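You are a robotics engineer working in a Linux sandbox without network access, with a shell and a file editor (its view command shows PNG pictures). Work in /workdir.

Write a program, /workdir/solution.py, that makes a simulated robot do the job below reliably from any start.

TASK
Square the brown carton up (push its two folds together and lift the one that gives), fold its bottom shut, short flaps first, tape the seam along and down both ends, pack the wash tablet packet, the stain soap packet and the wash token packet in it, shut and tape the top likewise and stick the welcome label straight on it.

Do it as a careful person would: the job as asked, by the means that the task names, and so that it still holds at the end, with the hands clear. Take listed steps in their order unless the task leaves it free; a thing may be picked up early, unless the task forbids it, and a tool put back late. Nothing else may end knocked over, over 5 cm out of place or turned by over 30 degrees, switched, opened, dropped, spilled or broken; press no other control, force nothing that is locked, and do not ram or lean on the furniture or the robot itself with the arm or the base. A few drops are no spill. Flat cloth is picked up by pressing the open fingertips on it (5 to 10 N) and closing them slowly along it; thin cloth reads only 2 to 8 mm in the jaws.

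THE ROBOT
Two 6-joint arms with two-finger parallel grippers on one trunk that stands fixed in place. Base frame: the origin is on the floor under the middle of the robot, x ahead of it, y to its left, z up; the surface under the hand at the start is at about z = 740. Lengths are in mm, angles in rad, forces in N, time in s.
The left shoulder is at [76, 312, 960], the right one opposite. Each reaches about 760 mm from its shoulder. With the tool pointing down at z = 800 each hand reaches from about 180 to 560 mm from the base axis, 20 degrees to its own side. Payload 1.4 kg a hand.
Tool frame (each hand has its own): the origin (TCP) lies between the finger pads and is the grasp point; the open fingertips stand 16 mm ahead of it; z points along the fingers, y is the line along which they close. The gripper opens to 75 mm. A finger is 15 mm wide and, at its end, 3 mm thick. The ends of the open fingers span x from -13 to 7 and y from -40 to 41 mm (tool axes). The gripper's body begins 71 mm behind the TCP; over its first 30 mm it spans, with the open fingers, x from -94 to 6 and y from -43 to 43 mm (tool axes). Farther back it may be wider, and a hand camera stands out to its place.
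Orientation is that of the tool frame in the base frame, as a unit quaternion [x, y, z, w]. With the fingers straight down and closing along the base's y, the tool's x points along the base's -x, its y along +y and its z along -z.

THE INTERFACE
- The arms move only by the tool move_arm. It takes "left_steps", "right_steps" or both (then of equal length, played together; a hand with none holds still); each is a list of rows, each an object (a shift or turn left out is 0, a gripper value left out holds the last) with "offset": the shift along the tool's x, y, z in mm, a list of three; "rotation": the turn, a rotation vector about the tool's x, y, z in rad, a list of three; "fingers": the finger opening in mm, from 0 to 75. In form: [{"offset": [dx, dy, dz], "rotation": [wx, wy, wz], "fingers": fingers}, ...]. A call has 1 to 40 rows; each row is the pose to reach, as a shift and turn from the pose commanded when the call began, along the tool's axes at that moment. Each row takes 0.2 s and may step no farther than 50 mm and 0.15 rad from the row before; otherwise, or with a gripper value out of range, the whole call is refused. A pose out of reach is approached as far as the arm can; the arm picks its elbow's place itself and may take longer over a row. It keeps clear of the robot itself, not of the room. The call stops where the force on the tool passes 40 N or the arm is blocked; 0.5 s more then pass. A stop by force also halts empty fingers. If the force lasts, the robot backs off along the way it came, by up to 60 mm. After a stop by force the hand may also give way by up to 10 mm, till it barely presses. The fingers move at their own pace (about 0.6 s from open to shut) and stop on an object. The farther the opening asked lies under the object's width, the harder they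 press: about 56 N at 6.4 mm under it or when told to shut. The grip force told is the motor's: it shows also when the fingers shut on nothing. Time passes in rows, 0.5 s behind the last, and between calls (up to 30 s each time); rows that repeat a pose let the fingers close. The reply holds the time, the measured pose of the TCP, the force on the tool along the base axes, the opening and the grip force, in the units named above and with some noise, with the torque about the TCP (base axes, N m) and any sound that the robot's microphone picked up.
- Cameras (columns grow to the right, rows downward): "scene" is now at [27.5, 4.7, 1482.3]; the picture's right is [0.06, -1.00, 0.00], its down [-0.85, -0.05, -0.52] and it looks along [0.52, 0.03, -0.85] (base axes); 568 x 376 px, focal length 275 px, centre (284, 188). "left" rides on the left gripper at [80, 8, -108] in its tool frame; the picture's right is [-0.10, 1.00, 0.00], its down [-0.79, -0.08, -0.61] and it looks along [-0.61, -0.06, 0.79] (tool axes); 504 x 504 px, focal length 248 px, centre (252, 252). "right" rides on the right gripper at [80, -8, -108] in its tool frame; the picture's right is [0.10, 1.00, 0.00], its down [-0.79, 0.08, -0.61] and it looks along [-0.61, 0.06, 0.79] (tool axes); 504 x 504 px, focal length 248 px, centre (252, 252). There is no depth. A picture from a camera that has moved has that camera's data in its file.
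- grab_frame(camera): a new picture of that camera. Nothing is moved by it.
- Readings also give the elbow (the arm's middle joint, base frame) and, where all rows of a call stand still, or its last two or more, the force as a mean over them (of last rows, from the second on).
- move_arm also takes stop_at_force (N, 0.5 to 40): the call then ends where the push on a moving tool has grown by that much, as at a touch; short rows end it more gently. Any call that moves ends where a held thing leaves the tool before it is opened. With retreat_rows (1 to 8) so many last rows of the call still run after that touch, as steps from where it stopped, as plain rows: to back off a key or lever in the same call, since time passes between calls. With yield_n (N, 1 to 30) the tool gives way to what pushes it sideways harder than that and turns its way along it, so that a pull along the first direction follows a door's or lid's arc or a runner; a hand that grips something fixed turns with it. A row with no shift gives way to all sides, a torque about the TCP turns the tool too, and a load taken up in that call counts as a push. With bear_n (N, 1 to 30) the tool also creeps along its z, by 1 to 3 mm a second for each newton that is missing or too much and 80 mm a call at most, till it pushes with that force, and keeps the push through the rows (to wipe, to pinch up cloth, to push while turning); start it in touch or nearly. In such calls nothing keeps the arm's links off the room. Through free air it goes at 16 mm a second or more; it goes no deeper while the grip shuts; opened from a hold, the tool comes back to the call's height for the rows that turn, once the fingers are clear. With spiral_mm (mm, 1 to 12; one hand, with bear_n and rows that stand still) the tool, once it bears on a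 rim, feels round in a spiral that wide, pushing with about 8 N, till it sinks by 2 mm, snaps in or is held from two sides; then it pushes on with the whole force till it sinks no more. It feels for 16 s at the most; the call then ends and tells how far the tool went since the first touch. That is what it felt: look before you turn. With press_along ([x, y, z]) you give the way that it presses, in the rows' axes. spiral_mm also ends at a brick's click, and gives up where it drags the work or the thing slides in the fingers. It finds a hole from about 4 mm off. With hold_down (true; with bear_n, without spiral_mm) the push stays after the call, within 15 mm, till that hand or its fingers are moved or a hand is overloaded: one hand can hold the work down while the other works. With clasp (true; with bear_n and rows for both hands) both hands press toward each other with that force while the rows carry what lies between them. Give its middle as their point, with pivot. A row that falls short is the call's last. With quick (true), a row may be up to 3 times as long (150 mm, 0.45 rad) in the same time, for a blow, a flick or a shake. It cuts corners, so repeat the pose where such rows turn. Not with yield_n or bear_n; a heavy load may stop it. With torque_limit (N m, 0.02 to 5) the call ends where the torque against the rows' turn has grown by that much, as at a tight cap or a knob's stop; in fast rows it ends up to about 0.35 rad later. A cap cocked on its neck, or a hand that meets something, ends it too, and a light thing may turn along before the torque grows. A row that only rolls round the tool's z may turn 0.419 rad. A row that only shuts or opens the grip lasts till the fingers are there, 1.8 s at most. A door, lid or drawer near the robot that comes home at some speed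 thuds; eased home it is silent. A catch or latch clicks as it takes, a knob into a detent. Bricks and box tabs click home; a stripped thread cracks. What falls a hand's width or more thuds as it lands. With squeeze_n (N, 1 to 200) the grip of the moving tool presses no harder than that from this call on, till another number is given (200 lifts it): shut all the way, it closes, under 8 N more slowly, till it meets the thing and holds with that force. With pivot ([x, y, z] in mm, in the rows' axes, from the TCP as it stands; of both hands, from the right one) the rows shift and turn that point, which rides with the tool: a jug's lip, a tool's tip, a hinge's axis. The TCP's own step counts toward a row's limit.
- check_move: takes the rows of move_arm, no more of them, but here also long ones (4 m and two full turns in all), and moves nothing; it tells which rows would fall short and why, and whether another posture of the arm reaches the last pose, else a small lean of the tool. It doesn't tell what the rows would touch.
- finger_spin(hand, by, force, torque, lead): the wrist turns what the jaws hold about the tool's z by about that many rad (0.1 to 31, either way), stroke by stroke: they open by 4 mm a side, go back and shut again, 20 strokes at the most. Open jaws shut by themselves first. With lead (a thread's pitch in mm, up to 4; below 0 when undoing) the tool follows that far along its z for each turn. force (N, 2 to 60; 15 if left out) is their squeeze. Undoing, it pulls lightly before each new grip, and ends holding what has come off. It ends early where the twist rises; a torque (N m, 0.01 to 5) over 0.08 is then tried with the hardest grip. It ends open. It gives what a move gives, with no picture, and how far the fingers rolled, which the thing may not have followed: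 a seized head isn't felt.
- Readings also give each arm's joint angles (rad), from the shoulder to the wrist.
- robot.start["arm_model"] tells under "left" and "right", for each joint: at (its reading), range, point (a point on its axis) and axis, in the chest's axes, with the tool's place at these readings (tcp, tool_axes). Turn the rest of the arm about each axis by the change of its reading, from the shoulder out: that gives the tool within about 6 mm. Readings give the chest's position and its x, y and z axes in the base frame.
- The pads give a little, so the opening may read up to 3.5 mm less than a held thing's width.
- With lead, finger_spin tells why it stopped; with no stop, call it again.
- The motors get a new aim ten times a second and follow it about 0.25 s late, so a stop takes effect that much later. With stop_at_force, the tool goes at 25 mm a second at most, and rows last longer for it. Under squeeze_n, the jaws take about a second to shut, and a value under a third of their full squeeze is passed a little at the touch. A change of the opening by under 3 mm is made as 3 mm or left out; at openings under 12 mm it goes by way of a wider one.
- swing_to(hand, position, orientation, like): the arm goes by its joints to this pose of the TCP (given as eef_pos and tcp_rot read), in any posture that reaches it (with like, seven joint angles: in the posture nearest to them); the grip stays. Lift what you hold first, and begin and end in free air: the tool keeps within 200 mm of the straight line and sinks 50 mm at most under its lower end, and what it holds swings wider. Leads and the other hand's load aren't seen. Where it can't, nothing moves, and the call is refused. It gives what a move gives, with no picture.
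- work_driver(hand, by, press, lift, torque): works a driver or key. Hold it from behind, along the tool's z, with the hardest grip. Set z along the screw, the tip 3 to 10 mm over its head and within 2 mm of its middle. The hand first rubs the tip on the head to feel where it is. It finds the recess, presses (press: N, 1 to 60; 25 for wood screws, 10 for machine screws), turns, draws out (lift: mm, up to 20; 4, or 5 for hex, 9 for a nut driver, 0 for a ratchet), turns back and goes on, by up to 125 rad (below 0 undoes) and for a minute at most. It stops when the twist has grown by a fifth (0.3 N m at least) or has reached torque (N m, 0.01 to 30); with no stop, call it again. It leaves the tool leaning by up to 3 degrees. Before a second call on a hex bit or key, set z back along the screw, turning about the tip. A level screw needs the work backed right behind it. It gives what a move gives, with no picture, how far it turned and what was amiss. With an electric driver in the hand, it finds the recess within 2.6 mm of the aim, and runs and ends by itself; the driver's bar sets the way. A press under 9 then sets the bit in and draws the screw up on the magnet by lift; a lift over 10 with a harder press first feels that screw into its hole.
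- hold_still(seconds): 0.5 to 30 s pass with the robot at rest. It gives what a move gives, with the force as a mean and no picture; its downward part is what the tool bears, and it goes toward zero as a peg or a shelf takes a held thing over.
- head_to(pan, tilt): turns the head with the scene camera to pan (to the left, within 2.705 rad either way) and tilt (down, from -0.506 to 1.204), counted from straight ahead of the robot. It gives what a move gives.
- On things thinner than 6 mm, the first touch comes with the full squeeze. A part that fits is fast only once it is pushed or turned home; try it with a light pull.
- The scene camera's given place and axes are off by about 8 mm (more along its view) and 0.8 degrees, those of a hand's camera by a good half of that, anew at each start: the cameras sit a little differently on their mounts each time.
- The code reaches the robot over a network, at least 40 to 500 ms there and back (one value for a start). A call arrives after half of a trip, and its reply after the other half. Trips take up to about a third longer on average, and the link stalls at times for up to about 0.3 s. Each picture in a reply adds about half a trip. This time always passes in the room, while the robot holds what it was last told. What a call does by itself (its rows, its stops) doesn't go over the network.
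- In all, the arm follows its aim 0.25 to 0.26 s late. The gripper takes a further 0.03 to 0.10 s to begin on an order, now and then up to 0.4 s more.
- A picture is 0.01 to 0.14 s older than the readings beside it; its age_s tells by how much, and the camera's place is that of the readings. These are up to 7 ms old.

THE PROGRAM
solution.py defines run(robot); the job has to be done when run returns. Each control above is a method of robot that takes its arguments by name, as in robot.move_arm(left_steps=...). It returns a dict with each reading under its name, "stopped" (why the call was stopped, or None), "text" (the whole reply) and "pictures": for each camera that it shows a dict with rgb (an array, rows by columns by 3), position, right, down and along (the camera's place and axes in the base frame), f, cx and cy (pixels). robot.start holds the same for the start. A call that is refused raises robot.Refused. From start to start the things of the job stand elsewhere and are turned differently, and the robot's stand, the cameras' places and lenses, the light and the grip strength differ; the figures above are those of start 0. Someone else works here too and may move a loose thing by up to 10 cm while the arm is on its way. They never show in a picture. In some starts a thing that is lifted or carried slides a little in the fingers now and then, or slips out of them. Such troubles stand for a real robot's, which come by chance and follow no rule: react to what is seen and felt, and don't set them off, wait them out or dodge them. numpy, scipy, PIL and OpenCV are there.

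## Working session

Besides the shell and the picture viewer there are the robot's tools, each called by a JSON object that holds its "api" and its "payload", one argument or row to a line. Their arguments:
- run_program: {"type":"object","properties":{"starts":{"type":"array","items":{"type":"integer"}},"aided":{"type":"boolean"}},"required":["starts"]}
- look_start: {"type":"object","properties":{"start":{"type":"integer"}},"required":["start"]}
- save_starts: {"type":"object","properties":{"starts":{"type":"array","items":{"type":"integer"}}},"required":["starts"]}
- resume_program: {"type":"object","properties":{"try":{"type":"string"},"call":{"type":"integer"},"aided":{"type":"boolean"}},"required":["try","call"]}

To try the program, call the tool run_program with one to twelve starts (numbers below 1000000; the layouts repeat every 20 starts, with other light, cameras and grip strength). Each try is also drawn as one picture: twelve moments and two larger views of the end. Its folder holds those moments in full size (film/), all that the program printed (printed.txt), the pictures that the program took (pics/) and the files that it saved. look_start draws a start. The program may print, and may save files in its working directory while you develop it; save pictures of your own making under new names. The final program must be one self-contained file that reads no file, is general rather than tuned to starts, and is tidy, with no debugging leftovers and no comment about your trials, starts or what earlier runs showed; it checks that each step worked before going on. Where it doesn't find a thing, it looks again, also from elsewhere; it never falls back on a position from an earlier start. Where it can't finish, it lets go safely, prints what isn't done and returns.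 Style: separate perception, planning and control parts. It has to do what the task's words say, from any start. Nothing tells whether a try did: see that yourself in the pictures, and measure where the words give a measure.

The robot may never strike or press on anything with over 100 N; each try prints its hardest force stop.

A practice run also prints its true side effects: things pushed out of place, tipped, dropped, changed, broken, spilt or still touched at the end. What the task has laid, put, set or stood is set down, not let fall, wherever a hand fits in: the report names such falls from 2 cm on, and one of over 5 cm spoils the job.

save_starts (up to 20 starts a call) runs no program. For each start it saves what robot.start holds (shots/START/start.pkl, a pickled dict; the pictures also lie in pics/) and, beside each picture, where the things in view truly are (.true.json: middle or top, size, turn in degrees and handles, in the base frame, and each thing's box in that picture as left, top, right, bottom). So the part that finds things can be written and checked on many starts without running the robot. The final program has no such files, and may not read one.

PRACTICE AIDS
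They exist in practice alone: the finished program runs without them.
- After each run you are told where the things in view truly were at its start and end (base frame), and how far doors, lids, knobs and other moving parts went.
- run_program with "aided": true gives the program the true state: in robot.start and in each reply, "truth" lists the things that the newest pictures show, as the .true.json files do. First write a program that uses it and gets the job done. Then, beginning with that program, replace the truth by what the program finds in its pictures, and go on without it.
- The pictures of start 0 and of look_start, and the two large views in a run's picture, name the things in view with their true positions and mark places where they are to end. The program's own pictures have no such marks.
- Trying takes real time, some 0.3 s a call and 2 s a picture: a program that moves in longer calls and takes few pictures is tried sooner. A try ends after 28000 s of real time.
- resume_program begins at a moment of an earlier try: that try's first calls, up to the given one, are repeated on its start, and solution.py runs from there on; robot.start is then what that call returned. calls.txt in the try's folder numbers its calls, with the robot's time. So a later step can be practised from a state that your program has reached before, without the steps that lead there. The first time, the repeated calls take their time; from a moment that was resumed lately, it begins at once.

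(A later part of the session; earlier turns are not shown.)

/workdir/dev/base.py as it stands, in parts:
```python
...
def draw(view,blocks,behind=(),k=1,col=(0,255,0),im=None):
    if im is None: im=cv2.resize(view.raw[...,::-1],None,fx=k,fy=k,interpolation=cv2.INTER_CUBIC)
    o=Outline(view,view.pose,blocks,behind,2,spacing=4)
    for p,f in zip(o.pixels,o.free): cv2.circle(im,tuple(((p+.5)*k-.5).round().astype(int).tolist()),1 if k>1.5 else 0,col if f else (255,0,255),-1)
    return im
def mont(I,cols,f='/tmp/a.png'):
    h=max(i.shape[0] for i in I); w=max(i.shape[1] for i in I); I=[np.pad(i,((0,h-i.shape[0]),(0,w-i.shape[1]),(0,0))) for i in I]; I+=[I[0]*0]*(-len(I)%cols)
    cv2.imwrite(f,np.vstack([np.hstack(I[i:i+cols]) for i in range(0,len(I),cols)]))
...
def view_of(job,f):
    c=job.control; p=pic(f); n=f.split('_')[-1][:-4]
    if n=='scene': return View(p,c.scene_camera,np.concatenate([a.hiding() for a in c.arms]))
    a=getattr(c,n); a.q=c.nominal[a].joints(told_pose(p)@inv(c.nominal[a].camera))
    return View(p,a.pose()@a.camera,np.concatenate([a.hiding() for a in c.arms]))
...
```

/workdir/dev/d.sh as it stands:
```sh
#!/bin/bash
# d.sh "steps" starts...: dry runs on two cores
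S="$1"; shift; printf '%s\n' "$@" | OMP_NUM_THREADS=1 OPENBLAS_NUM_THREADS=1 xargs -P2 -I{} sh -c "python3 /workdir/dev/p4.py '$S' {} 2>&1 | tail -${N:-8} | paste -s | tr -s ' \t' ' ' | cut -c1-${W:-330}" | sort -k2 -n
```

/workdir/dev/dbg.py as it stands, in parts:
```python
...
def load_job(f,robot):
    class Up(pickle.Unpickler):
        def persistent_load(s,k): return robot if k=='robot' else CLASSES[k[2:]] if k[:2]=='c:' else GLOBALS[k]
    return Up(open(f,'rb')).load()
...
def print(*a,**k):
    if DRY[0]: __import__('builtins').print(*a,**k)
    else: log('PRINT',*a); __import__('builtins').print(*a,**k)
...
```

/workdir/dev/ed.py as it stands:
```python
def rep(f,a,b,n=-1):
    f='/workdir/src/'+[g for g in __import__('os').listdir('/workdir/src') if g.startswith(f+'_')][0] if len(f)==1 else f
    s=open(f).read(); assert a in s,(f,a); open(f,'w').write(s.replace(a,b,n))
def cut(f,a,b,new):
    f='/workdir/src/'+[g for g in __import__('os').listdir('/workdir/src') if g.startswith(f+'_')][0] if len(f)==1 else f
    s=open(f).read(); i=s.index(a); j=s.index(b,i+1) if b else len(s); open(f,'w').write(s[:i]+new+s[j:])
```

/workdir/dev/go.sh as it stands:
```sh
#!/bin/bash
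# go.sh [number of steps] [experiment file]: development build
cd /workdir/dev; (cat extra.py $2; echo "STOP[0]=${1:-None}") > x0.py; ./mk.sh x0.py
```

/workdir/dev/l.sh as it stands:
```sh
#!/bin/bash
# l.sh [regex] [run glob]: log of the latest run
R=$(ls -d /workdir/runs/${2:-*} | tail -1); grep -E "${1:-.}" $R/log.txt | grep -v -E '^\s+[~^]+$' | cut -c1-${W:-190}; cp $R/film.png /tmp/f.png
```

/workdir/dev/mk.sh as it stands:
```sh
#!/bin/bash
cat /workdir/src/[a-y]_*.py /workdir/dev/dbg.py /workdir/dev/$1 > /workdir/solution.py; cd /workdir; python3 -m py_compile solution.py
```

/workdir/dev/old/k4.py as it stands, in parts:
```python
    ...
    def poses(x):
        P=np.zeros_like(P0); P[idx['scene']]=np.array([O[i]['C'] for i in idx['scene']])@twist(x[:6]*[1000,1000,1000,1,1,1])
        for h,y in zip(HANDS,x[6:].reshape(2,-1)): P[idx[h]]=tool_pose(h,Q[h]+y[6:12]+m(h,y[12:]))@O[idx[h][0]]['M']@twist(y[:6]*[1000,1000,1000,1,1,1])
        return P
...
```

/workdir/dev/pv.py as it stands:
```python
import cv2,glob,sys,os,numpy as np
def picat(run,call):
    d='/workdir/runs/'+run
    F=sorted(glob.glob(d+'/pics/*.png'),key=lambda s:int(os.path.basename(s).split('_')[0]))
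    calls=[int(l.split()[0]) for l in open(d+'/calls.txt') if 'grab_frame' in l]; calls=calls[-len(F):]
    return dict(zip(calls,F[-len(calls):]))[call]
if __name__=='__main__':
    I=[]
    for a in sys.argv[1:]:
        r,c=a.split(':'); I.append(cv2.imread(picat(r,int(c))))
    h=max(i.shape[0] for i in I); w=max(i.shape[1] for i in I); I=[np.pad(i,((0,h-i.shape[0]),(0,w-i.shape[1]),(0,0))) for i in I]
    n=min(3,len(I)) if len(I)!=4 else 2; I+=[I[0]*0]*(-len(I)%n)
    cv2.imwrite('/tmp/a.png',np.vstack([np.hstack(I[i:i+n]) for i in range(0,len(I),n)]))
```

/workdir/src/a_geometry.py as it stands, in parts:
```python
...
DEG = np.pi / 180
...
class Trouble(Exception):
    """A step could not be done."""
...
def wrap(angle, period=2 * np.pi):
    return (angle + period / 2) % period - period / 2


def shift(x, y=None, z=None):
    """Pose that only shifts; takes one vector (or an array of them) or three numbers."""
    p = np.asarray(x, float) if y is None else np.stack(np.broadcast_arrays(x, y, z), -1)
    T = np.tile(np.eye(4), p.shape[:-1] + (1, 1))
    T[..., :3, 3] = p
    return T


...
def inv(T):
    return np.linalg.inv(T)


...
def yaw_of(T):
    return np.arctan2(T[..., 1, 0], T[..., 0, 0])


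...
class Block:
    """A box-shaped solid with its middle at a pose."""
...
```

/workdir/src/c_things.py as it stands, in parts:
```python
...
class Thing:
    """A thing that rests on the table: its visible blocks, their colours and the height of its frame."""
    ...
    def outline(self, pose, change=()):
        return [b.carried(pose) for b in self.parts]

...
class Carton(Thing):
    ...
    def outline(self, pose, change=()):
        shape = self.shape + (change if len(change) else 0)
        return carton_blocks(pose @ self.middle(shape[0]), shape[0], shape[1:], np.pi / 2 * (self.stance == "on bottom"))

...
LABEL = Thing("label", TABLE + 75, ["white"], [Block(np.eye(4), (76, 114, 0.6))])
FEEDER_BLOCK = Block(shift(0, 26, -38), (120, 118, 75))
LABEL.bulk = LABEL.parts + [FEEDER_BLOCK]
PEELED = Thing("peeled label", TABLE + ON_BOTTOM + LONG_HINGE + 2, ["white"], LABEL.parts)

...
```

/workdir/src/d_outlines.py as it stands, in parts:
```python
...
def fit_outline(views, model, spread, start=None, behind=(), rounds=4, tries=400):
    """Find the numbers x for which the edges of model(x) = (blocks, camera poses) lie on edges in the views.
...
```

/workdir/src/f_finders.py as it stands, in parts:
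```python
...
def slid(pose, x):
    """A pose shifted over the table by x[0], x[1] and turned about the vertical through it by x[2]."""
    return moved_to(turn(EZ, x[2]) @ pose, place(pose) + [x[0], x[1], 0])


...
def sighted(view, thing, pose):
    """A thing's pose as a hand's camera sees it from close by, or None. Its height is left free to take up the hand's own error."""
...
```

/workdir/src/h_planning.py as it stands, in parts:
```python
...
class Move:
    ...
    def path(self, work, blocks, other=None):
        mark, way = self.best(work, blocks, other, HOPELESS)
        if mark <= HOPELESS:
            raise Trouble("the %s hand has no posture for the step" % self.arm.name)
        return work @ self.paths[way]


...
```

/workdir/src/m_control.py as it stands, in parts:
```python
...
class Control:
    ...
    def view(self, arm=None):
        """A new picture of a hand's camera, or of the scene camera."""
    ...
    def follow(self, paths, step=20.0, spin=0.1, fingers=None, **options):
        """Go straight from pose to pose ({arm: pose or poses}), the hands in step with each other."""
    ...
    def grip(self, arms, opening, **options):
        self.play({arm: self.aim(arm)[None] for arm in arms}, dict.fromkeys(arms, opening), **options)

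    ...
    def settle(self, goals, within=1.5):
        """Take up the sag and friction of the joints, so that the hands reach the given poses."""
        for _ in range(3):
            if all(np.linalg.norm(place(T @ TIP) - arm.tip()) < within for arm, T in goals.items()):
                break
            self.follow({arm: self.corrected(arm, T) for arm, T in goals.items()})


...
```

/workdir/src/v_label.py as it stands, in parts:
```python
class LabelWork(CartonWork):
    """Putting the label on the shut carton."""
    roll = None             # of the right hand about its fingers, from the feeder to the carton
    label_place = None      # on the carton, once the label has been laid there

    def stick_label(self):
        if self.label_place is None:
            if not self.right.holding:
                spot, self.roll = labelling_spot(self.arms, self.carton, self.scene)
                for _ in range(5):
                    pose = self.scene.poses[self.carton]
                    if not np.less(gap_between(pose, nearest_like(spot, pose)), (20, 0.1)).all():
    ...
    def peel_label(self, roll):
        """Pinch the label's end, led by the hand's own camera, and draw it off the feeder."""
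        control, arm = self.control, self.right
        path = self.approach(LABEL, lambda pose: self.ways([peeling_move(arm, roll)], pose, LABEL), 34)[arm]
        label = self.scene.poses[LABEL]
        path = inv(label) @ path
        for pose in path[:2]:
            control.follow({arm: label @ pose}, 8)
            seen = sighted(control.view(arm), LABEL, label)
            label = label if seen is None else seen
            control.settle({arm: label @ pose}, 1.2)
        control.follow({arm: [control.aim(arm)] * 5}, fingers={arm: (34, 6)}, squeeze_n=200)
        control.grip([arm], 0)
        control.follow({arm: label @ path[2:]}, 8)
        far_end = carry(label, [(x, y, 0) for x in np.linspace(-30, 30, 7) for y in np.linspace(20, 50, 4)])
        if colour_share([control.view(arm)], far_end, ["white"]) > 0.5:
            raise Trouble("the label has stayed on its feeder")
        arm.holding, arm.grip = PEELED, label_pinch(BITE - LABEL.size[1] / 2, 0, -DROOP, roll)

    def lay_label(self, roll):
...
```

View /tmp/a.png

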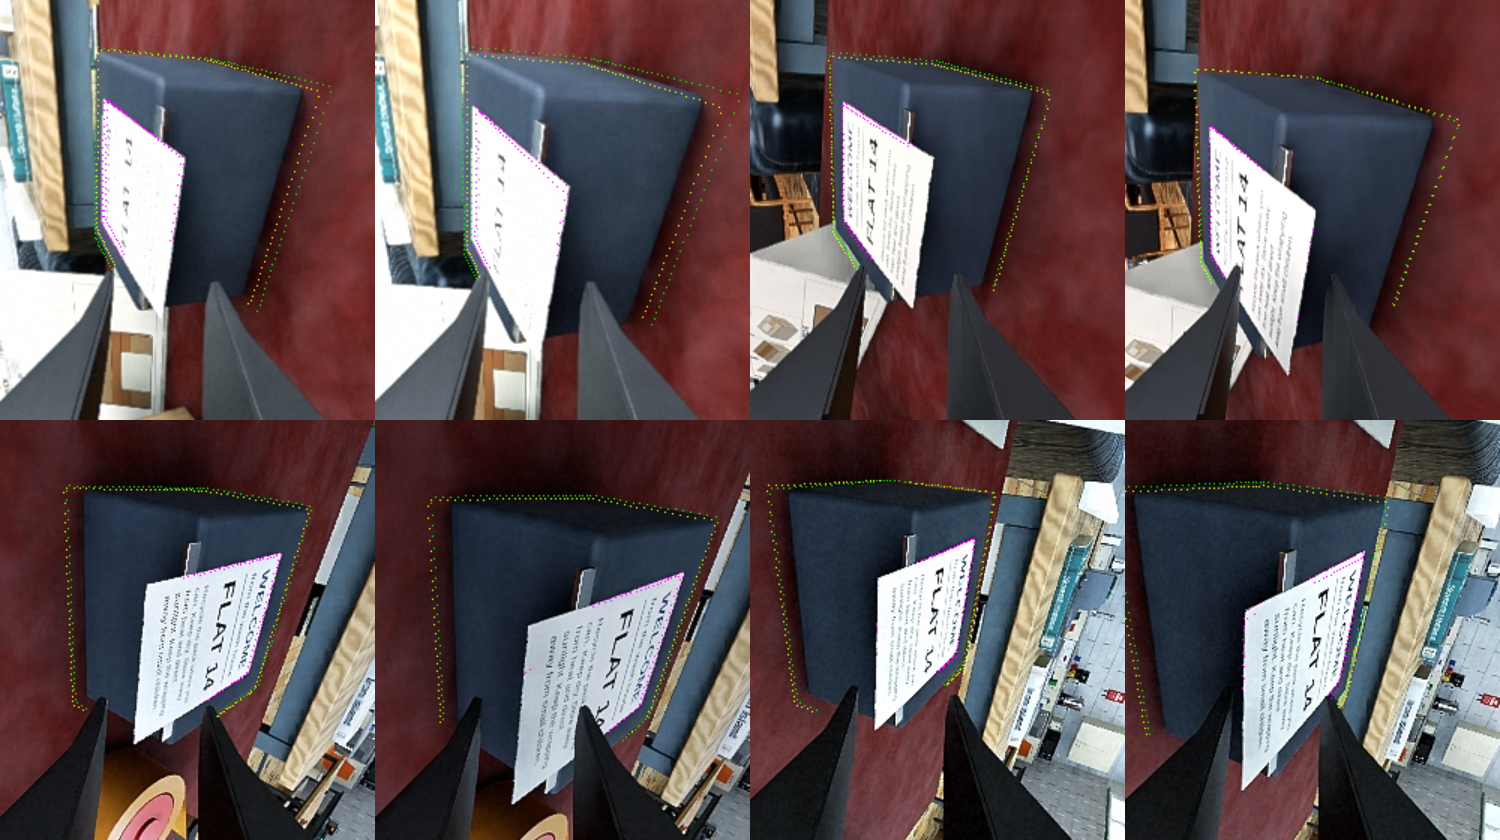

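```bash
cd /workdir/dev; sed -n '/^class Outline/,/^def fit_outline/p' ../src/d_outlines.py; cat > t_sg.py <<'E'
from base import *
from pv import picat
I=[]
for run,ck,calls in [('099_start19','shift_shut_911',(916,920)),('099_start18','peel_label',(760,762)),('099_start21','peel_label',(743,747)),('099_start20','peel_label',(816,819))]:
    J=load_job(glob.glob(f'/workdir/runs/{run}/ck_{ck}*')[0],None)[0]; L=J.scene.poses[LABEL]
    for c in calls:
        v=view_of(J,picat(run,c))
        def model(x):
            T=shift(0,0,x[3])@slid(L,x)
            return LABEL.outline(T)+[Block(T@shift(0,30+x[5],-38),(120+x[6],110+x[4],74))],[v.pose]
        x,H,sh=fit_outline([v],model,[8,8,.1,6,4,3,2],tries=200)
        print(run,c,x,'%.2f'%sh,np.sqrt(np.diag(np.linalg.inv(H))))
        im=draw(v,model(x)[0])
        I.append(cv2.resize(im[40:320,150:400],None,fx=1.5,fy=1.5))
mont(I,4)
E
python3 t_sg.py
```

```text
class Outline:
    """Sample points on the visible edges of blocks in one view, and how edge-like the picture is across each."""

    def __init__(self, view, pose, blocks, behind, reach, spacing=6.0):
        self.view, eye = view, place(pose)
        rims = [rim_points(b, eye, max(4.0, spacing * np.linalg.norm(place(b.pose) - eye) / view.f)) for b in blocks]
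        self.owner = np.concatenate([np.full(len(p), i) for i, (p, _) in enumerate(rims)])
        local, ways = (np.concatenate(part) for part in zip(*rims))
        self.local = local / np.array([b.half for b in blocks])[self.owner]
        poses = np.array([b.pose for b in blocks])[self.owner]
        points, ways = self.points(blocks), np.einsum("nij,nj->ni", poses[:, :3, :3], ways)
        out = unit(np.cross(points - eye, ways))
        out *= np.sign(np.sum(out * (points - place(poses)), 1))[:, None]
        keep = view.shows(points, list(blocks) + list(behind) + ROBOT_BLOCKS[:1], pose)
        self.owner, self.local, points, ways, out = (a[keep] for a in (self.owner, self.local, points, ways, out))
        self.pixels = view.project(points, pose)
        along = unit(view.project(points + ways, pose) - self.pixels + 1e-9)
        self.normals = along[:, ::-1] * [1, -1]
        self.normals *= np.sign(np.sum(self.normals * (view.project(points + out, pose) - self.pixels), 1))[:, None]
        self.free = ~pierced(blocks, eye, points + 5 * out, 1.6)
        self.at = self.likely = np.zeros((0, 2 * reach + 1))
        if keep.any():
            steps = np.arange(-reach - 2, reach + 3)[:, None] * self.normals[:, None]
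            rgb = np.mean([view.sample(view.rgb, (self.pixels + k * along)[:, None] + steps) for k in (-1.5, 0, 1.5)], 0)
            slope = np.linalg.norm(rgb[:, 2:] - rgb[:, :-2], axis=-1)
            before, here, after = slope[:, :-2], slope[:, 1:-1], slope[:, 2:]
            peak = (here >= before) & (here > after) & (here > 4)
            self.at = np.arange(-reach, reach + 1) + peak * (after - before) / (2 * np.maximum(2 * here - before - after, 1e-6))
            inner, outer = tone(rgb[:, :-4]), tone(rgb[:, 4:])
            contrast = np.sum((inner - outer) ** 2, -1)
            self.likely = peak * contrast / (contrast + 0.2 ** 2)

    def points(self, blocks):
        poses, halves = np.array([b.pose for b in blocks])[self.owner], np.array([b.half for b in blocks])[self.owner]
        return np.einsum("nij,nj->ni", poses[:, :3, :3], self.local * halves) + place(poses)

    def offsets(self, blocks, pose):
        """How far the samples move across their edges when blocks and camera take other poses."""
        return np.sum((self.view.project(self.points(blocks), pose) - self.pixels) * self.normals, 1)


def fit_outline(views, model, spread, start=None, behind=(), rounds=4, tries=400):
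099_start19 916 [-0.3 -0.8  0.   2.7 -1.3 -0.6 -1.1] 0.93 [3.  0.5 0.  0.7 2.7 1.9 1.2]
099_start19 920 [-0.2 -3.   0.   2.7 -1.1 -0.6 -1.6] 0.94 [2.9 0.5 0.  0.6 2.6 1.8 1.2]
099_start18 760 [ 6.4  1.4 -0.  -2.7 -2.5 -0.1 -0.7] 1.00 [2.8 1.4 0.  0.9 2.4 2.  1.3]
099_start18 762 [ 5.7  3.5 -0.  -2.7 -1.7  0.2 -0.5] 0.99 [2.6 1.4 0.  0.8 2.4 1.9 1.3]
099_start21 743 [ 3.4  1.   0.  -0.3 -1.5 -0.1 -0.4] 0.99 [2.7 0.5 0.  1.  2.  1.7 1.1]
099_start21 747 [ 3.2  1.1  0.   0.1 -1.2 -0.  -0.4] 0.99 [2.6 0.5 0.  0.7 2.1 1.6 1.2]
099_start20 816 [ 7.4 -1.4  0.  -3.3 -2.9  0.7 -0. ] 0.93 [2.9 0.6 0.  1.  2.5 1.9 1.2]
099_start20 819 [ 5.6  1.3  0.  -2.8 -3.1  1.2 -0.4] 0.97 [1.8 0.5 0.  0.7 2.3 1.2 1.2]
```

View /tmp/a.png

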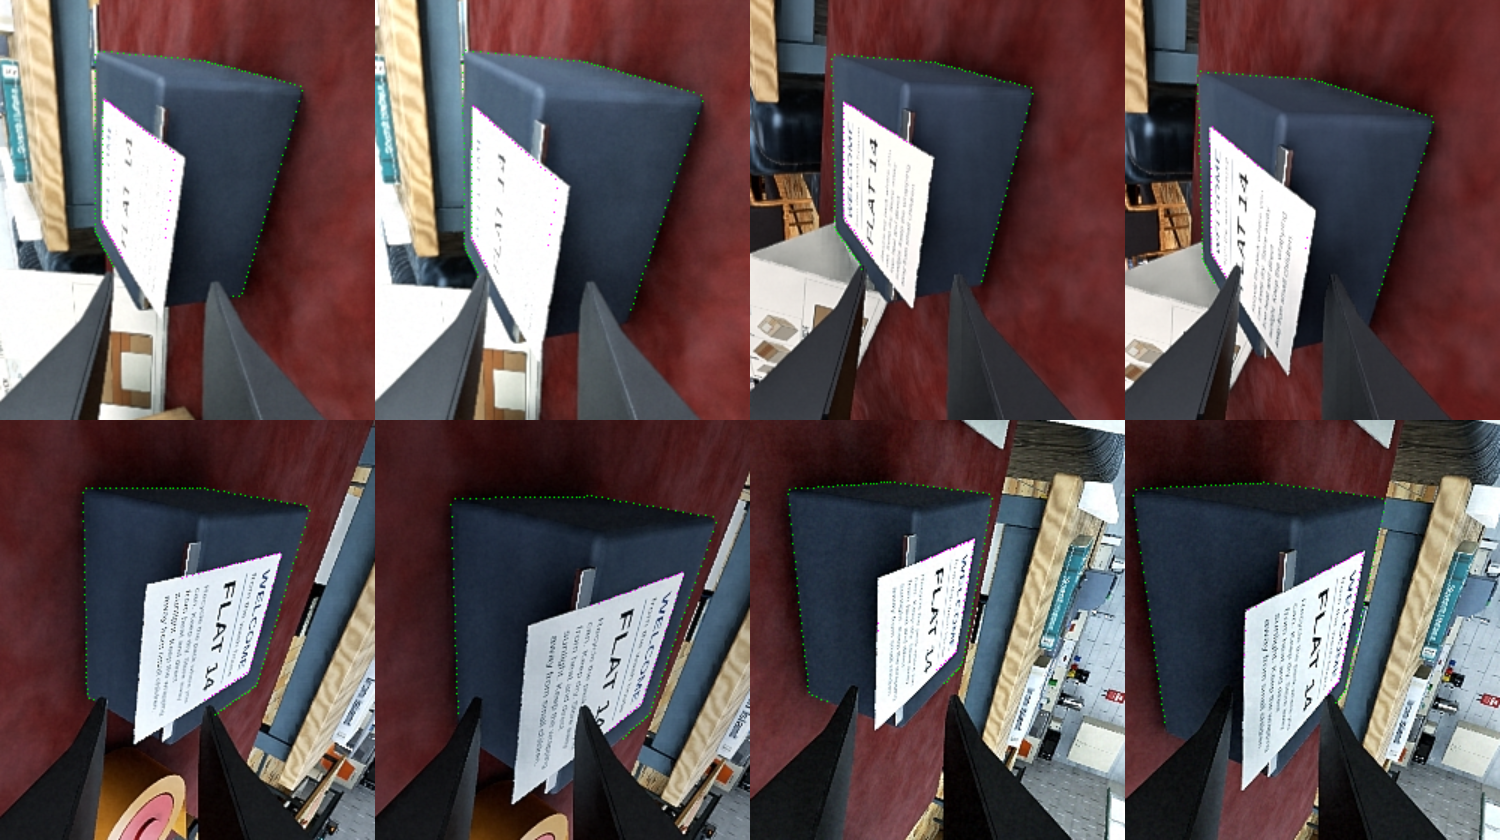

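```bash
cd /workdir/dev; cat > t_sg.py <<'E'
from base import *
from pv import picat
I=[]
for run,ck,calls in [('099_start19','shift_shut_911',(916,920)),('099_start18','peel_label',(760,762)),('099_start21','peel_label',(743,747)),('099_start20','peel_label',(816,819))]:
    J=load_job(glob.glob(f'/workdir/runs/{run}/ck_{ck}*')[0],None)[0]; L=J.scene.poses[LABEL]
    for c in calls:
        v=view_of(J,picat(run,c)); out=[]
        for w,h,sp in ((119,74,[8,8,.1,6]),(118,73,[8,8,.1,6]),(118,73,[4,6,.03,5])):
          def model(x):
            T=shift(0,0,x[3])@slid(L,x)
            return LABEL.outline(T)+[Block(T@shift(0,30,-38),(w,108,h))],[v.pose]
          x,H,sh=fit_outline([v],model,sp,tries=200); out+=[np.r_[x[:2],x[2]/DEG,x[3]],'%.2f'%sh]
        s=sighted(v,LABEL,L); print(run,c,*out,'| old yaw %.1f'%(wrap(yaw_of(s)-yaw_of(L))/DEG))
E
python3 t_sg.py; grep -n "def slid" -A5 ../src/f_finders.py
```

```text
099_start19 916 [-1.4 -0.7  0.8  2.8] 0.93 [-2.9 -1.   0.8  3.4] 0.93 [-2.7 -0.9  0.8  3.4] 0.93 | old yaw 1.0
099_start19 920 [-1.2 -2.6  0.5  2.8] 0.94 [-2.5 -3.   0.5  3.4] 0.94 [-2.5 -3.   0.5  3.3] 0.94 | old yaw 0.9
099_start18 760 [ 6.6  1.4 -0.5 -2.7] 1.00 [ 5.3  0.3 -0.5 -1.8] 1.00 [ 5.1  0.3 -0.4 -1.7] 1.00 | old yaw -0.4
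099_start18 762 [ 5.7  3.3 -0.3 -2.5] 0.99 [ 4.7  2.3 -0.2 -1.8] 0.99 [ 4.6  2.2 -0.2 -1.8] 0.99 | old yaw -0.5
099_start21 743 [2.7 1.2 0.4 0.1] 0.99 [1.4 1.7 0.4 1. ] 0.99 [1.4 1.7 0.4 1. ] 0.99 | old yaw 0.2
099_start21 747 [2.4 1.3 0.5 0.4] 0.99 [1.3 1.8 0.5 1.1] 0.99 [1.3 1.9 0.4 1.1] 0.99 | old yaw 0.2
099_start20 816 [ 8.1 -0.9  0.4 -3.2] 0.93 [ 6.6 -0.5  0.4 -2.3] 0.94 [ 6.4 -0.4  0.4 -2.2] 0.94 | old yaw 0.6
099_start20 819 [ 7.6  1.6  0.5 -3. ] 0.99 [ 6.4  2.1  0.5 -2.4] 0.99 [ 6.3  2.1  0.5 -2.4] 0.99 | old yaw 0.3
112:def slid(pose, x):
113-    """A pose shifted over the table by x[0], x[1] and turned about the vertical through it by x[2]."""
114-    return moved_to(turn(EZ, x[2]) @ pose, place(pose) + [x[0], x[1], 0])
115-
116-
117-def refine(views, thing, pose, behind=()):
```

```bash
cd /workdir/dev; grep -n "FEEDER_BLOCK\|sighted" ../src/*.py; python3 - <<'E'
from ed import *
rep('c','''FEEDER_BLOCK = Block(shift(0, 26, -38), (120, 118, 75))
LABEL.bulk = LABEL.parts + [FEEDER_BLOCK]
''','''LABEL.bulk = LABEL.parts + [Block(shift(0, 26, -38), (120, 118, 75))]
FEEDER = Thing("label feeder", LABEL.level, [], LABEL.parts + [Block(shift(0, 30, -38), (118, 108, 73))])
''')
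rep('v','''            seen = sighted(control.view(arm), LABEL, label)
            label = label if seen is None else seen
            control.settle({arm: label @ pose}, 1.2)
''','''            seen = sighted(control.view(arm), FEEDER, label)
            label = label if seen is None else seen
            control.settle({arm: label @ pose}, 1.2)
''')
rep('v','''        path = inv(label) @ path
''','''        path = shift(0, self.deeper, 0) @ inv(label) @ path
''')
rep('v','''        control.grip([arm], 0)
        control.follow({arm: label @ path[2:]}, 8)
''','''        control.grip([arm], 0)
        if arm.width > 1.5:
            control.grip([arm], 34)
            self.deeper -= 6
            raise Trouble("the fingers have caught the feeder")
        control.follow({arm: label @ path[2:]}, 8)
''')
rep('v','''> 0.5:
            raise Trouble("the label has stayed''','''> 0.5:
            self.deeper += 5
            raise Trouble("the label has stayed''')
rep('v','''    label_place = None ''','''    deeper = 0.0            # by how much the fingers reach farther for the label, after they have missed it
    label_place = None ''')
E
grep -n "FEEDER_BLOCK" ../src/*.py *.py | head; ./go.sh; N=4 W=400 ./d.sh 20 19 11 12 16
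```

```text
../src/c_things.py:121:FEEDER_BLOCK = Block(shift(0, 26, -38), (120, 118, 75))
../src/c_things.py:122:LABEL.bulk = LABEL.parts + [FEEDER_BLOCK]
../src/f_finders.py:130:def sighted(view, thing, pose):
../src/v_label.py:29:            seen = sighted(control.view(arm), LABEL, label)
== 11 make room 26s [380 420 154] [500 420 119] [260 420 138] gun [ 494 -508 1] [ 495 -500 46] calls 453
== 12 make room 23s [457 404 89] [341 422 142] [240 380 116] gun [ 433 -402 7] [ 470 -425 52] calls 429
== 16 make room 27s [ 320 420 -168] [480 440 158] [540 340 107] gun [ 446 -510 -24] [ 445 -525 36] calls 445
== 19 make room 25s [495 314 84] [323 448 150] [420 400 176] gun [ 335 -413 14] [ 345 -425 44] calls 430
```

{"api": "run_program", "payload": {
  "starts": [39,42,23,24],
  "aided": true
}}

```text
start 39: the program ran to its end; ended at 1466 s after 802 calls; force stops 0; side effects: none; picture: runs/105_start39/film.png
truly, at the start (base frame, mm): brown carton middle [286.0, 103.0, 742.0], turned -73.0 degrees; wash tablet packet middle [508.0, 314.0, 758.0], turned -95.0 degrees; brown carton inside top [243.0, 90.0, 818.0], turned -73.0 degrees; stain soap packet middle [339.0, 452.0, 755.0], turned 150.0 degrees; wash token packet middle [400.0, 327.0, 755.0], turned -4.0 degrees; welcome label middle [490.0, -211.0, 815.0], turned -100.0 degrees; brown carton back wall middle [330.0, -40.0, 751.0], turned to 178.0 degrees (shut 90.0, open 0.0); brown carton back bottom flap middle [246.0, -66.0, 751.0], turned to 0.0 degrees (shut 90.0, open 0.0); brown carton front bottom flap middle [201.0, 77.0, 742.0], turned to 0.0 degrees (shut 90.0, open 0.0); brown carton left wall middle [276.0, 137.0, 748.0], turned to 2.0 degrees (shut 90.0, open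 0.0); brown carton left bottom flap middle [194.0, 112.0, 748.0], turned to 0.0 degrees (shut 90.0, open 0.0); brown carton back top flap middle [415.0, -13.0, 751.0], turned to 0.0 degrees (shut 90.0, open 0.0); brown carton front top flap middle [371.0, 130.0, 742.0], turned to 0.0 degrees (shut 90.0, open 0.0); brown carton left top flap middle [357.0, 162.0, 748.0], turned to 0.0 degrees (shut 90.0, open 0.0); label feeder middle [515.0, -216.0, 777.0], turned -100.0 degrees; leaflet middle [684.0, 102.0, 873.0], turned -88.0 degrees
truly, at the end (base frame, mm): welcome label middle [408.0, 93.0, 845.0], turned -77.0 degrees; red tape gun middle [349.0, -409.0, 769.0], turned 13.0 degrees; label feeder middle [515.0, -216.0, 777.0], turned -100.0 degrees; brown carton back top flap middle [407.0, 97.0, 843.0], turned to 90.3 degrees (shut 90.0, open 0.0); brown carton back wall middle [399.0, 134.0, 792.0], turned to 92.6 degrees (shut 90.0, open 0.0)
truly, parts that move: brown carton back wall turns from 90 (shut) to 0 (open) degrees: 178 at the start, 45 to 178 on the way, 92.6 at the end; brown carton back bottom flap turns from 90 (shut) to 0 (open) degrees: 0 at the start, -3.1 to 90.4 on the way, 90 at the end; brown carton front bottom flap turns from 90 (shut) to 0 (open) degrees: 0 at the start, 0 to 90.4 on the way, 90 at the end; brown carton left wall turns from 90 (shut) to 0 (open) degrees: 2 at the start, 2 to 135 on the way, 87.4 at the end; brown carton left bottom flap turns from 90 (shut) to 0 (open) degrees: 0 at the start, 0 to 165.1 on the way, 89.7 at the end; brown carton back top flap turns from 90 (shut) to 0 (open) degrees: 0 at the start, -2.7 to 90.4 on the way, 90.3 at the end; brown carton front top flap turns from 90 (shut)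 to 0 (open) degrees: 0 at the start, -2.1 to 90.4 on the way, 90.1 at the end; brown carton left top flap turns from 90 (shut) to 0 (open) degrees: 0 at the start, 0 to 162.6 on the way, 93.8 at the end
Done.

start 42: the program ran to its end; ended at 1523 s after 918 calls; force stops 0; side effects: none; picture: runs/105_start42/film.png
truly, at the start (base frame, mm): brown carton middle [334.0, 103.0, 742.0], turned -88.0 degrees; wash tablet packet middle [406.0, 318.0, 758.0], turned 73.0 degrees; brown carton inside top [289.0, 102.0, 818.0], turned -88.0 degrees; stain soap packet middle [351.0, 425.0, 755.0], turned -156.0 degrees; wash token packet middle [246.0, 266.0, 755.0], turned -65.0 degrees; welcome label middle [516.0, -228.0, 815.0], turned -92.0 degrees; brown carton back bottom flap middle [249.0, -49.0, 751.0], turned to 0.0 degrees (shut 90.0, open 0.0); brown carton back wall middle [338.0, -47.0, 751.0], turned to 178.0 degrees (shut 90.0, open 0.0); brown carton front bottom flap middle [245.0, 101.0, 742.0], turned to 0.0 degrees (shut 90.0, open 0.0); brown carton left bottom flap middle [248.0, 136.0, 748.0], turned to 0.0 degrees (shut 90.0, open 0.0); brown carton back top flap middle [427.0, -44.0, 751.0], turned to 0.0 degrees (shut 90.0, open 0.0); brown carton left wall middle [333.0, 138.0, 748.0], turned to 2.0 degrees (shut 90.0, open 0.0); brown carton front top flap middle [422.0, 106.0, 742.0], turned to 0.0 degrees (shut 90.0, open 0.0); brown carton left top flap middle [417.0, 141.0, 748.0], turned to 0.0 degrees (shut 90.0, open 0.0); label feeder middle [542.0, -229.0, 777.0], turned -92.0 degrees; leaflet middle [645.0, 157.0, 873.0], turned -80.0 degrees
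truly, at the end (base frame, mm): welcome label middle [394.0, 102.0, 845.0], turned -76.0 degrees; red tape gun middle [483.0, -401.0, 769.0], turned -3.0 degrees; brown carton back top flap middle [394.0, 106.0, 843.0], turned to 90.3 degrees (shut 90.0, open 0.0); label feeder middle [542.0, -229.0, 777.0], turned -92.0 degrees; brown carton back wall middle [385.0, 143.0, 792.0], turned to 92.6 degrees (shut 90.0, open 0.0)
truly, parts that move: brown carton back bottom flap turns from 90 (shut) to 0 (open) degrees: 0 at the start, -3.5 to 90.4 on the way, 90 at the end; brown carton back wall turns from 90 (shut) to 0 (open) degrees: 178 at the start, 45 to 178 on the way, 92.6 at the end; brown carton front bottom flap turns from 90 (shut) to 0 (open) degrees: 0 at the start, 0 to 90.4 on the way, 90 at the end; brown carton left bottom flap turns from 90 (shut) to 0 (open) degrees: 0 at the start, -0.3 to 169.1 on the way, 89.7 at the end; brown carton back top flap turns from 90 (shut) to 0 (open) degrees: 0 at the start, -2.5 to 90.4 on the way, 90.3 at the end; brown carton left wall turns from 90 (shut) to 0 (open) degrees: 2 at the start, 2 to 135 on the way, 87.4 at the end; brown carton front top flap turns from 90 (shut) to 0 (open) degrees: 0 at the start, -2.4 to 90.4 on the way, 90.1 at the end; brown carton left top flap turns from 90 (shut) to 0 (open) degrees: 0 at the start, 0 to 165.3 on the way, 92.7 at the end
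Trouble (tape the top): a move ended early: stopped in row 2 (right hand): the arm was blocked; the commanded pose is now the measured one.
Trouble (tape the top): a move ended early: stopped in row 2 (right hand): the arm was blocked; the commanded pose is now the measured one.
Trouble (stick the label on): a move ended early: left hand out of reach, approached as far as the arm can: row 2 (row 2: joint 5 at its end (1 is at the shoulder); short by 7.0 mm and 0.035 rad).
Done.

start 23: the program ran to its end; ended at 1538 s after 870 calls; force stops 0; side effects: none; picture: runs/105_start23/film.png
truly, at the start (base frame, mm): brown carton middle [343.0, 122.0, 742.0], turned -92.0 degrees; wash tablet packet middle [589.0, 393.0, 758.0], turned 78.0 degrees; brown carton inside top [298.0, 124.0, 818.0], turned -92.0 degrees; stain soap packet middle [597.0, 152.0, 755.0], turned -116.0 degrees; wash token packet middle [431.0, 313.0, 755.0], turned -158.0 degrees; welcome label middle [426.0, -238.0, 815.0], turned -89.0 degrees; brown carton back bottom flap middle [249.0, -25.0, 751.0], turned to 0.0 degrees (shut 90.0, open 0.0); brown carton back wall middle [338.0, -28.0, 751.0], turned to 178.0 degrees (shut 90.0, open 0.0); brown carton left wall middle [344.0, 157.0, 748.0], turned to 2.0 degrees (shut 90.0, open 0.0); brown carton left bottom flap middle [259.0, 160.0, 748.0], turned to 0.0 degrees (shut 90.0, open 0.0); brown carton back top flap middle [427.0, -30.0, 751.0], turned to 0.0 degrees (shut 90.0, open 0.0); brown carton front bottom flap middle [254.0, 125.0, 742.0], turned to 0.0 degrees (shut 90.0, open 0.0); brown carton left top flap middle [429.0, 155.0, 748.0], turned to 0.0 degrees (shut 90.0, open 0.0); brown carton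 front top flap middle [431.0, 119.0, 742.0], turned to 0.0 degrees (shut 90.0, open 0.0); label feeder middle [452.0, -238.0, 777.0], turned -89.0 degrees
truly, at the end (base frame, mm): brown carton middle [383.0, 157.0, 792.0], turned 18.0 degrees; welcome label middle [389.0, 117.0, 845.0], turned -71.0 degrees; red tape gun middle [395.0, -413.0, 769.0], turned -13.0 degrees; label feeder middle [451.0, -238.0, 777.0], turned -89.0 degrees; brown carton front top flap middle [395.0, 121.0, 843.0], turned to 90.4 degrees (shut 90.0, open 0.0); brown carton right top flap middle [480.0, 106.0, 838.0], turned to 92.2 degrees (shut 90.0, open 0.0)
truly, parts that move: brown carton back bottom flap turns from 90 (shut) to 0 (open) degrees: 0 at the start, -2.5 to 90.4 on the way, 90 at the end; brown carton back wall turns from 90 (shut) to 0 (open) degrees: 178 at the start, 45 to 178 on the way, 92.6 at the end; brown carton left wall turns from 90 (shut) to 0 (open) degrees: 2 at the start, 2 to 135 on the way, 87.4 at the end; brown carton left bottom flap turns from 90 (shut) to 0 (open) degrees: 0 at the start, 0 to 164 on the way, 89.9 at the end; brown carton back top flap turns from 90 (shut) to 0 (open) degrees: 0 at the start, -2.1 to 90.4 on the way, 90.1 at the end; brown carton front bottom flap turns from 90 (shut) to 0 (open) degrees: 0 at the start, -0.5 to 90.4 on the way, 90 at the end; brown carton left top flap turns from 90 (shut) to 0 (open) degrees: 0 at the start, 0 to 164.2 on the way, 94 at the end; brown carton front top flap turns from 90 (shut) to 0 (open) degrees: 0 at the start, -2.6 to 90.4 on the way, 90.4 at the end
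Done.

start 24: the program ran to its end; ended at 1375 s after 862 calls; force stops 0; side effects: none; picture: runs/105_start24/film.png
truly, at the start (base frame, mm): brown carton middle [322.0, -10.0, 742.0], turned -108.0 degrees; wash tablet packet middle [298.0, 231.0, 758.0], turned -72.0 degrees; brown carton inside top [280.0, 4.0, 818.0], turned -108.0 degrees; stain soap packet middle [359.0, 350.0, 755.0], turned 21.0 degrees; wash token packet middle [541.0, 126.0, 755.0], turned -7.0 degrees; welcome label middle [517.0, -298.0, 815.0], turned -104.0 degrees; brown carton back wall middle [276.0, -153.0, 751.0], turned to 178.0 degrees (shut 90.0, open 0.0); brown carton back top flap middle [360.0, -180.0, 751.0], turned to 0.0 degrees (shut 90.0, open 0.0); brown carton front top flap middle [407.0, -38.0, 742.0], turned to 0.0 degrees (shut 90.0, open 0.0); brown carton back bottom flap middle [191.0, -125.0, 751.0], turned to 0.0 degrees (shut 90.0, open 0.0); brown carton left wall middle [333.0, 23.0, 748.0], turned to 2.0 degrees (shut 90.0, open 0.0); brown carton left top flap middle [414.0, -3.0, 748.0], turned to 0.0 degrees (shut 90.0, open 0.0); brown carton front bottom flap middle [238.0, 17.0, 742.0], turned to 0.0 degrees (shut 90.0, open 0.0); brown carton left bottom flap middle [252.0, 50.0, 748.0], turned to 0.0 degrees (shut 90.0, open 0.0); label feeder middle [542.0, -305.0, 777.0], turned -104.0 degrees; leaflet middle [711.0, 16.0, 873.0], turned -89.0 degrees
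truly, at the end (base frame, mm): welcome label middle [398.0, 93.0, 845.0], turned -76.0 degrees; red tape gun middle [345.0, -517.0, 769.0], turned 2.0 degrees; label feeder middle [542.0, -305.0, 777.0], turned -104.0 degrees; brown carton back top flap middle [398.0, 95.0, 843.0], turned to 90.3 degrees (shut 90.0, open 0.0); brown carton back wall middle [389.0, 132.0, 792.0], turned to 92.6 degrees (shut 90.0, open 0.0)
truly, parts that move: brown carton back wall turns from 90 (shut) to 0 (open) degrees: 178 at the start, 46.3 to 178 on the way, 92.6 at the end; brown carton back top flap turns from 90 (shut) to 0 (open) degrees: 0 at the start, -2.6 to 90.3 on the way, 90.3 at the end; brown carton front top flap turns from 90 (shut) to 0 (open) degrees: 0 at the start, -2.4 to 90.3 on the way, 90.1 at the end; brown carton back bottom flap turns from 90 (shut) to 0 (open) degrees: 0 at the start, -2.1 to 90.4 on the way, 90 at the end; brown carton left wall turns from 90 (shut) to 0 (open) degrees: 2 at the start, 2 to 133.7 on the way, 87.4 at the end; brown carton left top flap turns from 90 (shut) to 0 (open) degrees: 0 at the start, 0 to 162.7 on the way, 90 at the end; brown carton front bottom flap turns from 90 (shut) to 0 (open) degrees: 0 at the start, 0 to 90.3 on the way, 90 at the end; brown carton left bottom flap turns from 90 (shut) to 0 (open) degrees: 0 at the start, -0.4 to 169.5 on the way, 89.7 at the end
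Trouble (pack the wash tablet packet): a move ended early: stopped in row 6 (left hand): the held thing left the tool; the commanded pose is now the measured one.
Trouble (tape the top): the carton gave way under the tape gun.
Done.
```

```bash
cd /workdir/dev; for s in 39 42 23 24; do echo "--- $s"; W=190 ./l.sh "RAISE|HALT .*reach|HALT .*block|FAIL|GRIP|STANCE|LOST|STEP shift_shut|STEP clasp|STEP slide|STEP lift_fold" 105_start$s | sed 's/STEP //' | paste -s | tr -s ' \t' ' ' | cut -c1-1800; done
```

```text
--- 39
slide_flat lift_fold GRIP [ 2.9 1.1 -1.6] 0.7 tilt 90.8 true 89 STANCE on flaps [389 25 -16] (array([398.9, 28.2, 866.4]), np.float64(-1.0)) shift_shut clasp shift_shut clasp clasp STANCE on bottom [355 -18 -11] (array([362. , -16.2, 792.2]), np.float64(1.0)) GRIP [ 3.4 1. -1.3] 0.8 tilt 91.1 true 90 shift_shut clasp shift_shut clasp shift_shut clasp 
--- 42
slide_flat lift_fold GRIP [-1.6 0.2 -0.1] 2.0 tilt 92.3 true 93 STANCE on flaps [393 48 -8] (array([402.3, 47.6, 866.5]), np.float64(-1.0)) shift_shut clasp clasp STANCE on bottom [381 -28 -8] (array([387.5, -32.3, 792.2]), np.float64(1.0)) shift_shut clasp shift_shut clasp HALT stopped in row 2 (right hand): the arm was blocked; the commanded pose is now the measured one gap 90 RAISE a move ended early: stopped in row 2 (right hand): the arm was blocked; the commanded pose is now the measured one follow:1750 < clasp:2256 < shift_shut:2270 < bring:2363 < lengthwise: shift_shut clasp HALT stopped in row 2 (right hand): the arm was blocked; the commanded pose is now the measured one gap 90 RAISE a move ended early: stopped in row 2 (right hand): the arm was blocked; the commanded pose is now the measured one follow:1750 < clasp:2256 < shift_shut:2270 < bring:2363 < lengthwise: shift_shut clasp shift_shut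 clasp shift_shut clasp GRIP [-0.9 -0. 1.8] 0.7 tilt 93.4 true 92 shift_shut clasp shift_shut clasp HALT left hand out of reach, approached as far as the arm can: row 2 (row 2: joint 5 at its end (1 is at the shoulder); short by 7.0 mm and 0.035 rad) gap 90 RAISE a move ended early: left hand out of reach, approached as far as the arm can: row 2 (row 2: joint 5 at its end (1 is at the shoulder); short by 7.0 mm and 0.035 rad) follow:1750 < clas shift_shut clasp 
--- 23
slide_flat lift_fold slide_flat lift_fold slide_flat lift_fold GRIP [-2.5 0.6 1.7] 0.2 tilt 90.6 true 91 STANCE on flaps [383 21 -8] (array([400.9, 21. , 866.5]), np.float64(-1.0)) shift_shut clasp shift_shut clasp clasp STANCE on bottom [488 104 11] (array([499.9, 102. , 792.3]), np.float64(1.0)) GRIP [-2.2 0.6 3.3] 5.8 tilt 96.4 true 94 shift_shut clasp 
--- 24
slide_flat lift_fold GRIP [-3.1 0.7 -1. ] 2.7 tilt 93.1 true 92 STANCE on flaps [386 34 -17] (array([400.2, 33.5, 866.4]), np.float64(-1.0)) shift_shut clasp clasp STANCE on bottom [383 -32 -7] (array([396.3, -31.3, 792.2]), np.float64(1.0)) RAISE a move ended early: stopped in row 6 (left hand): the held thing left the tool; the commanded pose is now the measured one follow:1750 < travel:1786 < go_to_start:2064 < approach:2124 GRIP [0. 0. 0.] 0.0 tilt 90.0 true 112 RAISE the carton gave way under the tape gun roll:1849 < up_far_end:1867 < lay_strip:2632 < tape_seam:2567 < step:3002 < attempt:2760 < run:3007 < <module>:74 < _run_code:88 < _run_module_as GRIP [-1.8 0.3 -0.3] 0.2 tilt 90.5 true 89 shift_shut clasp shift_shut clasp 
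```

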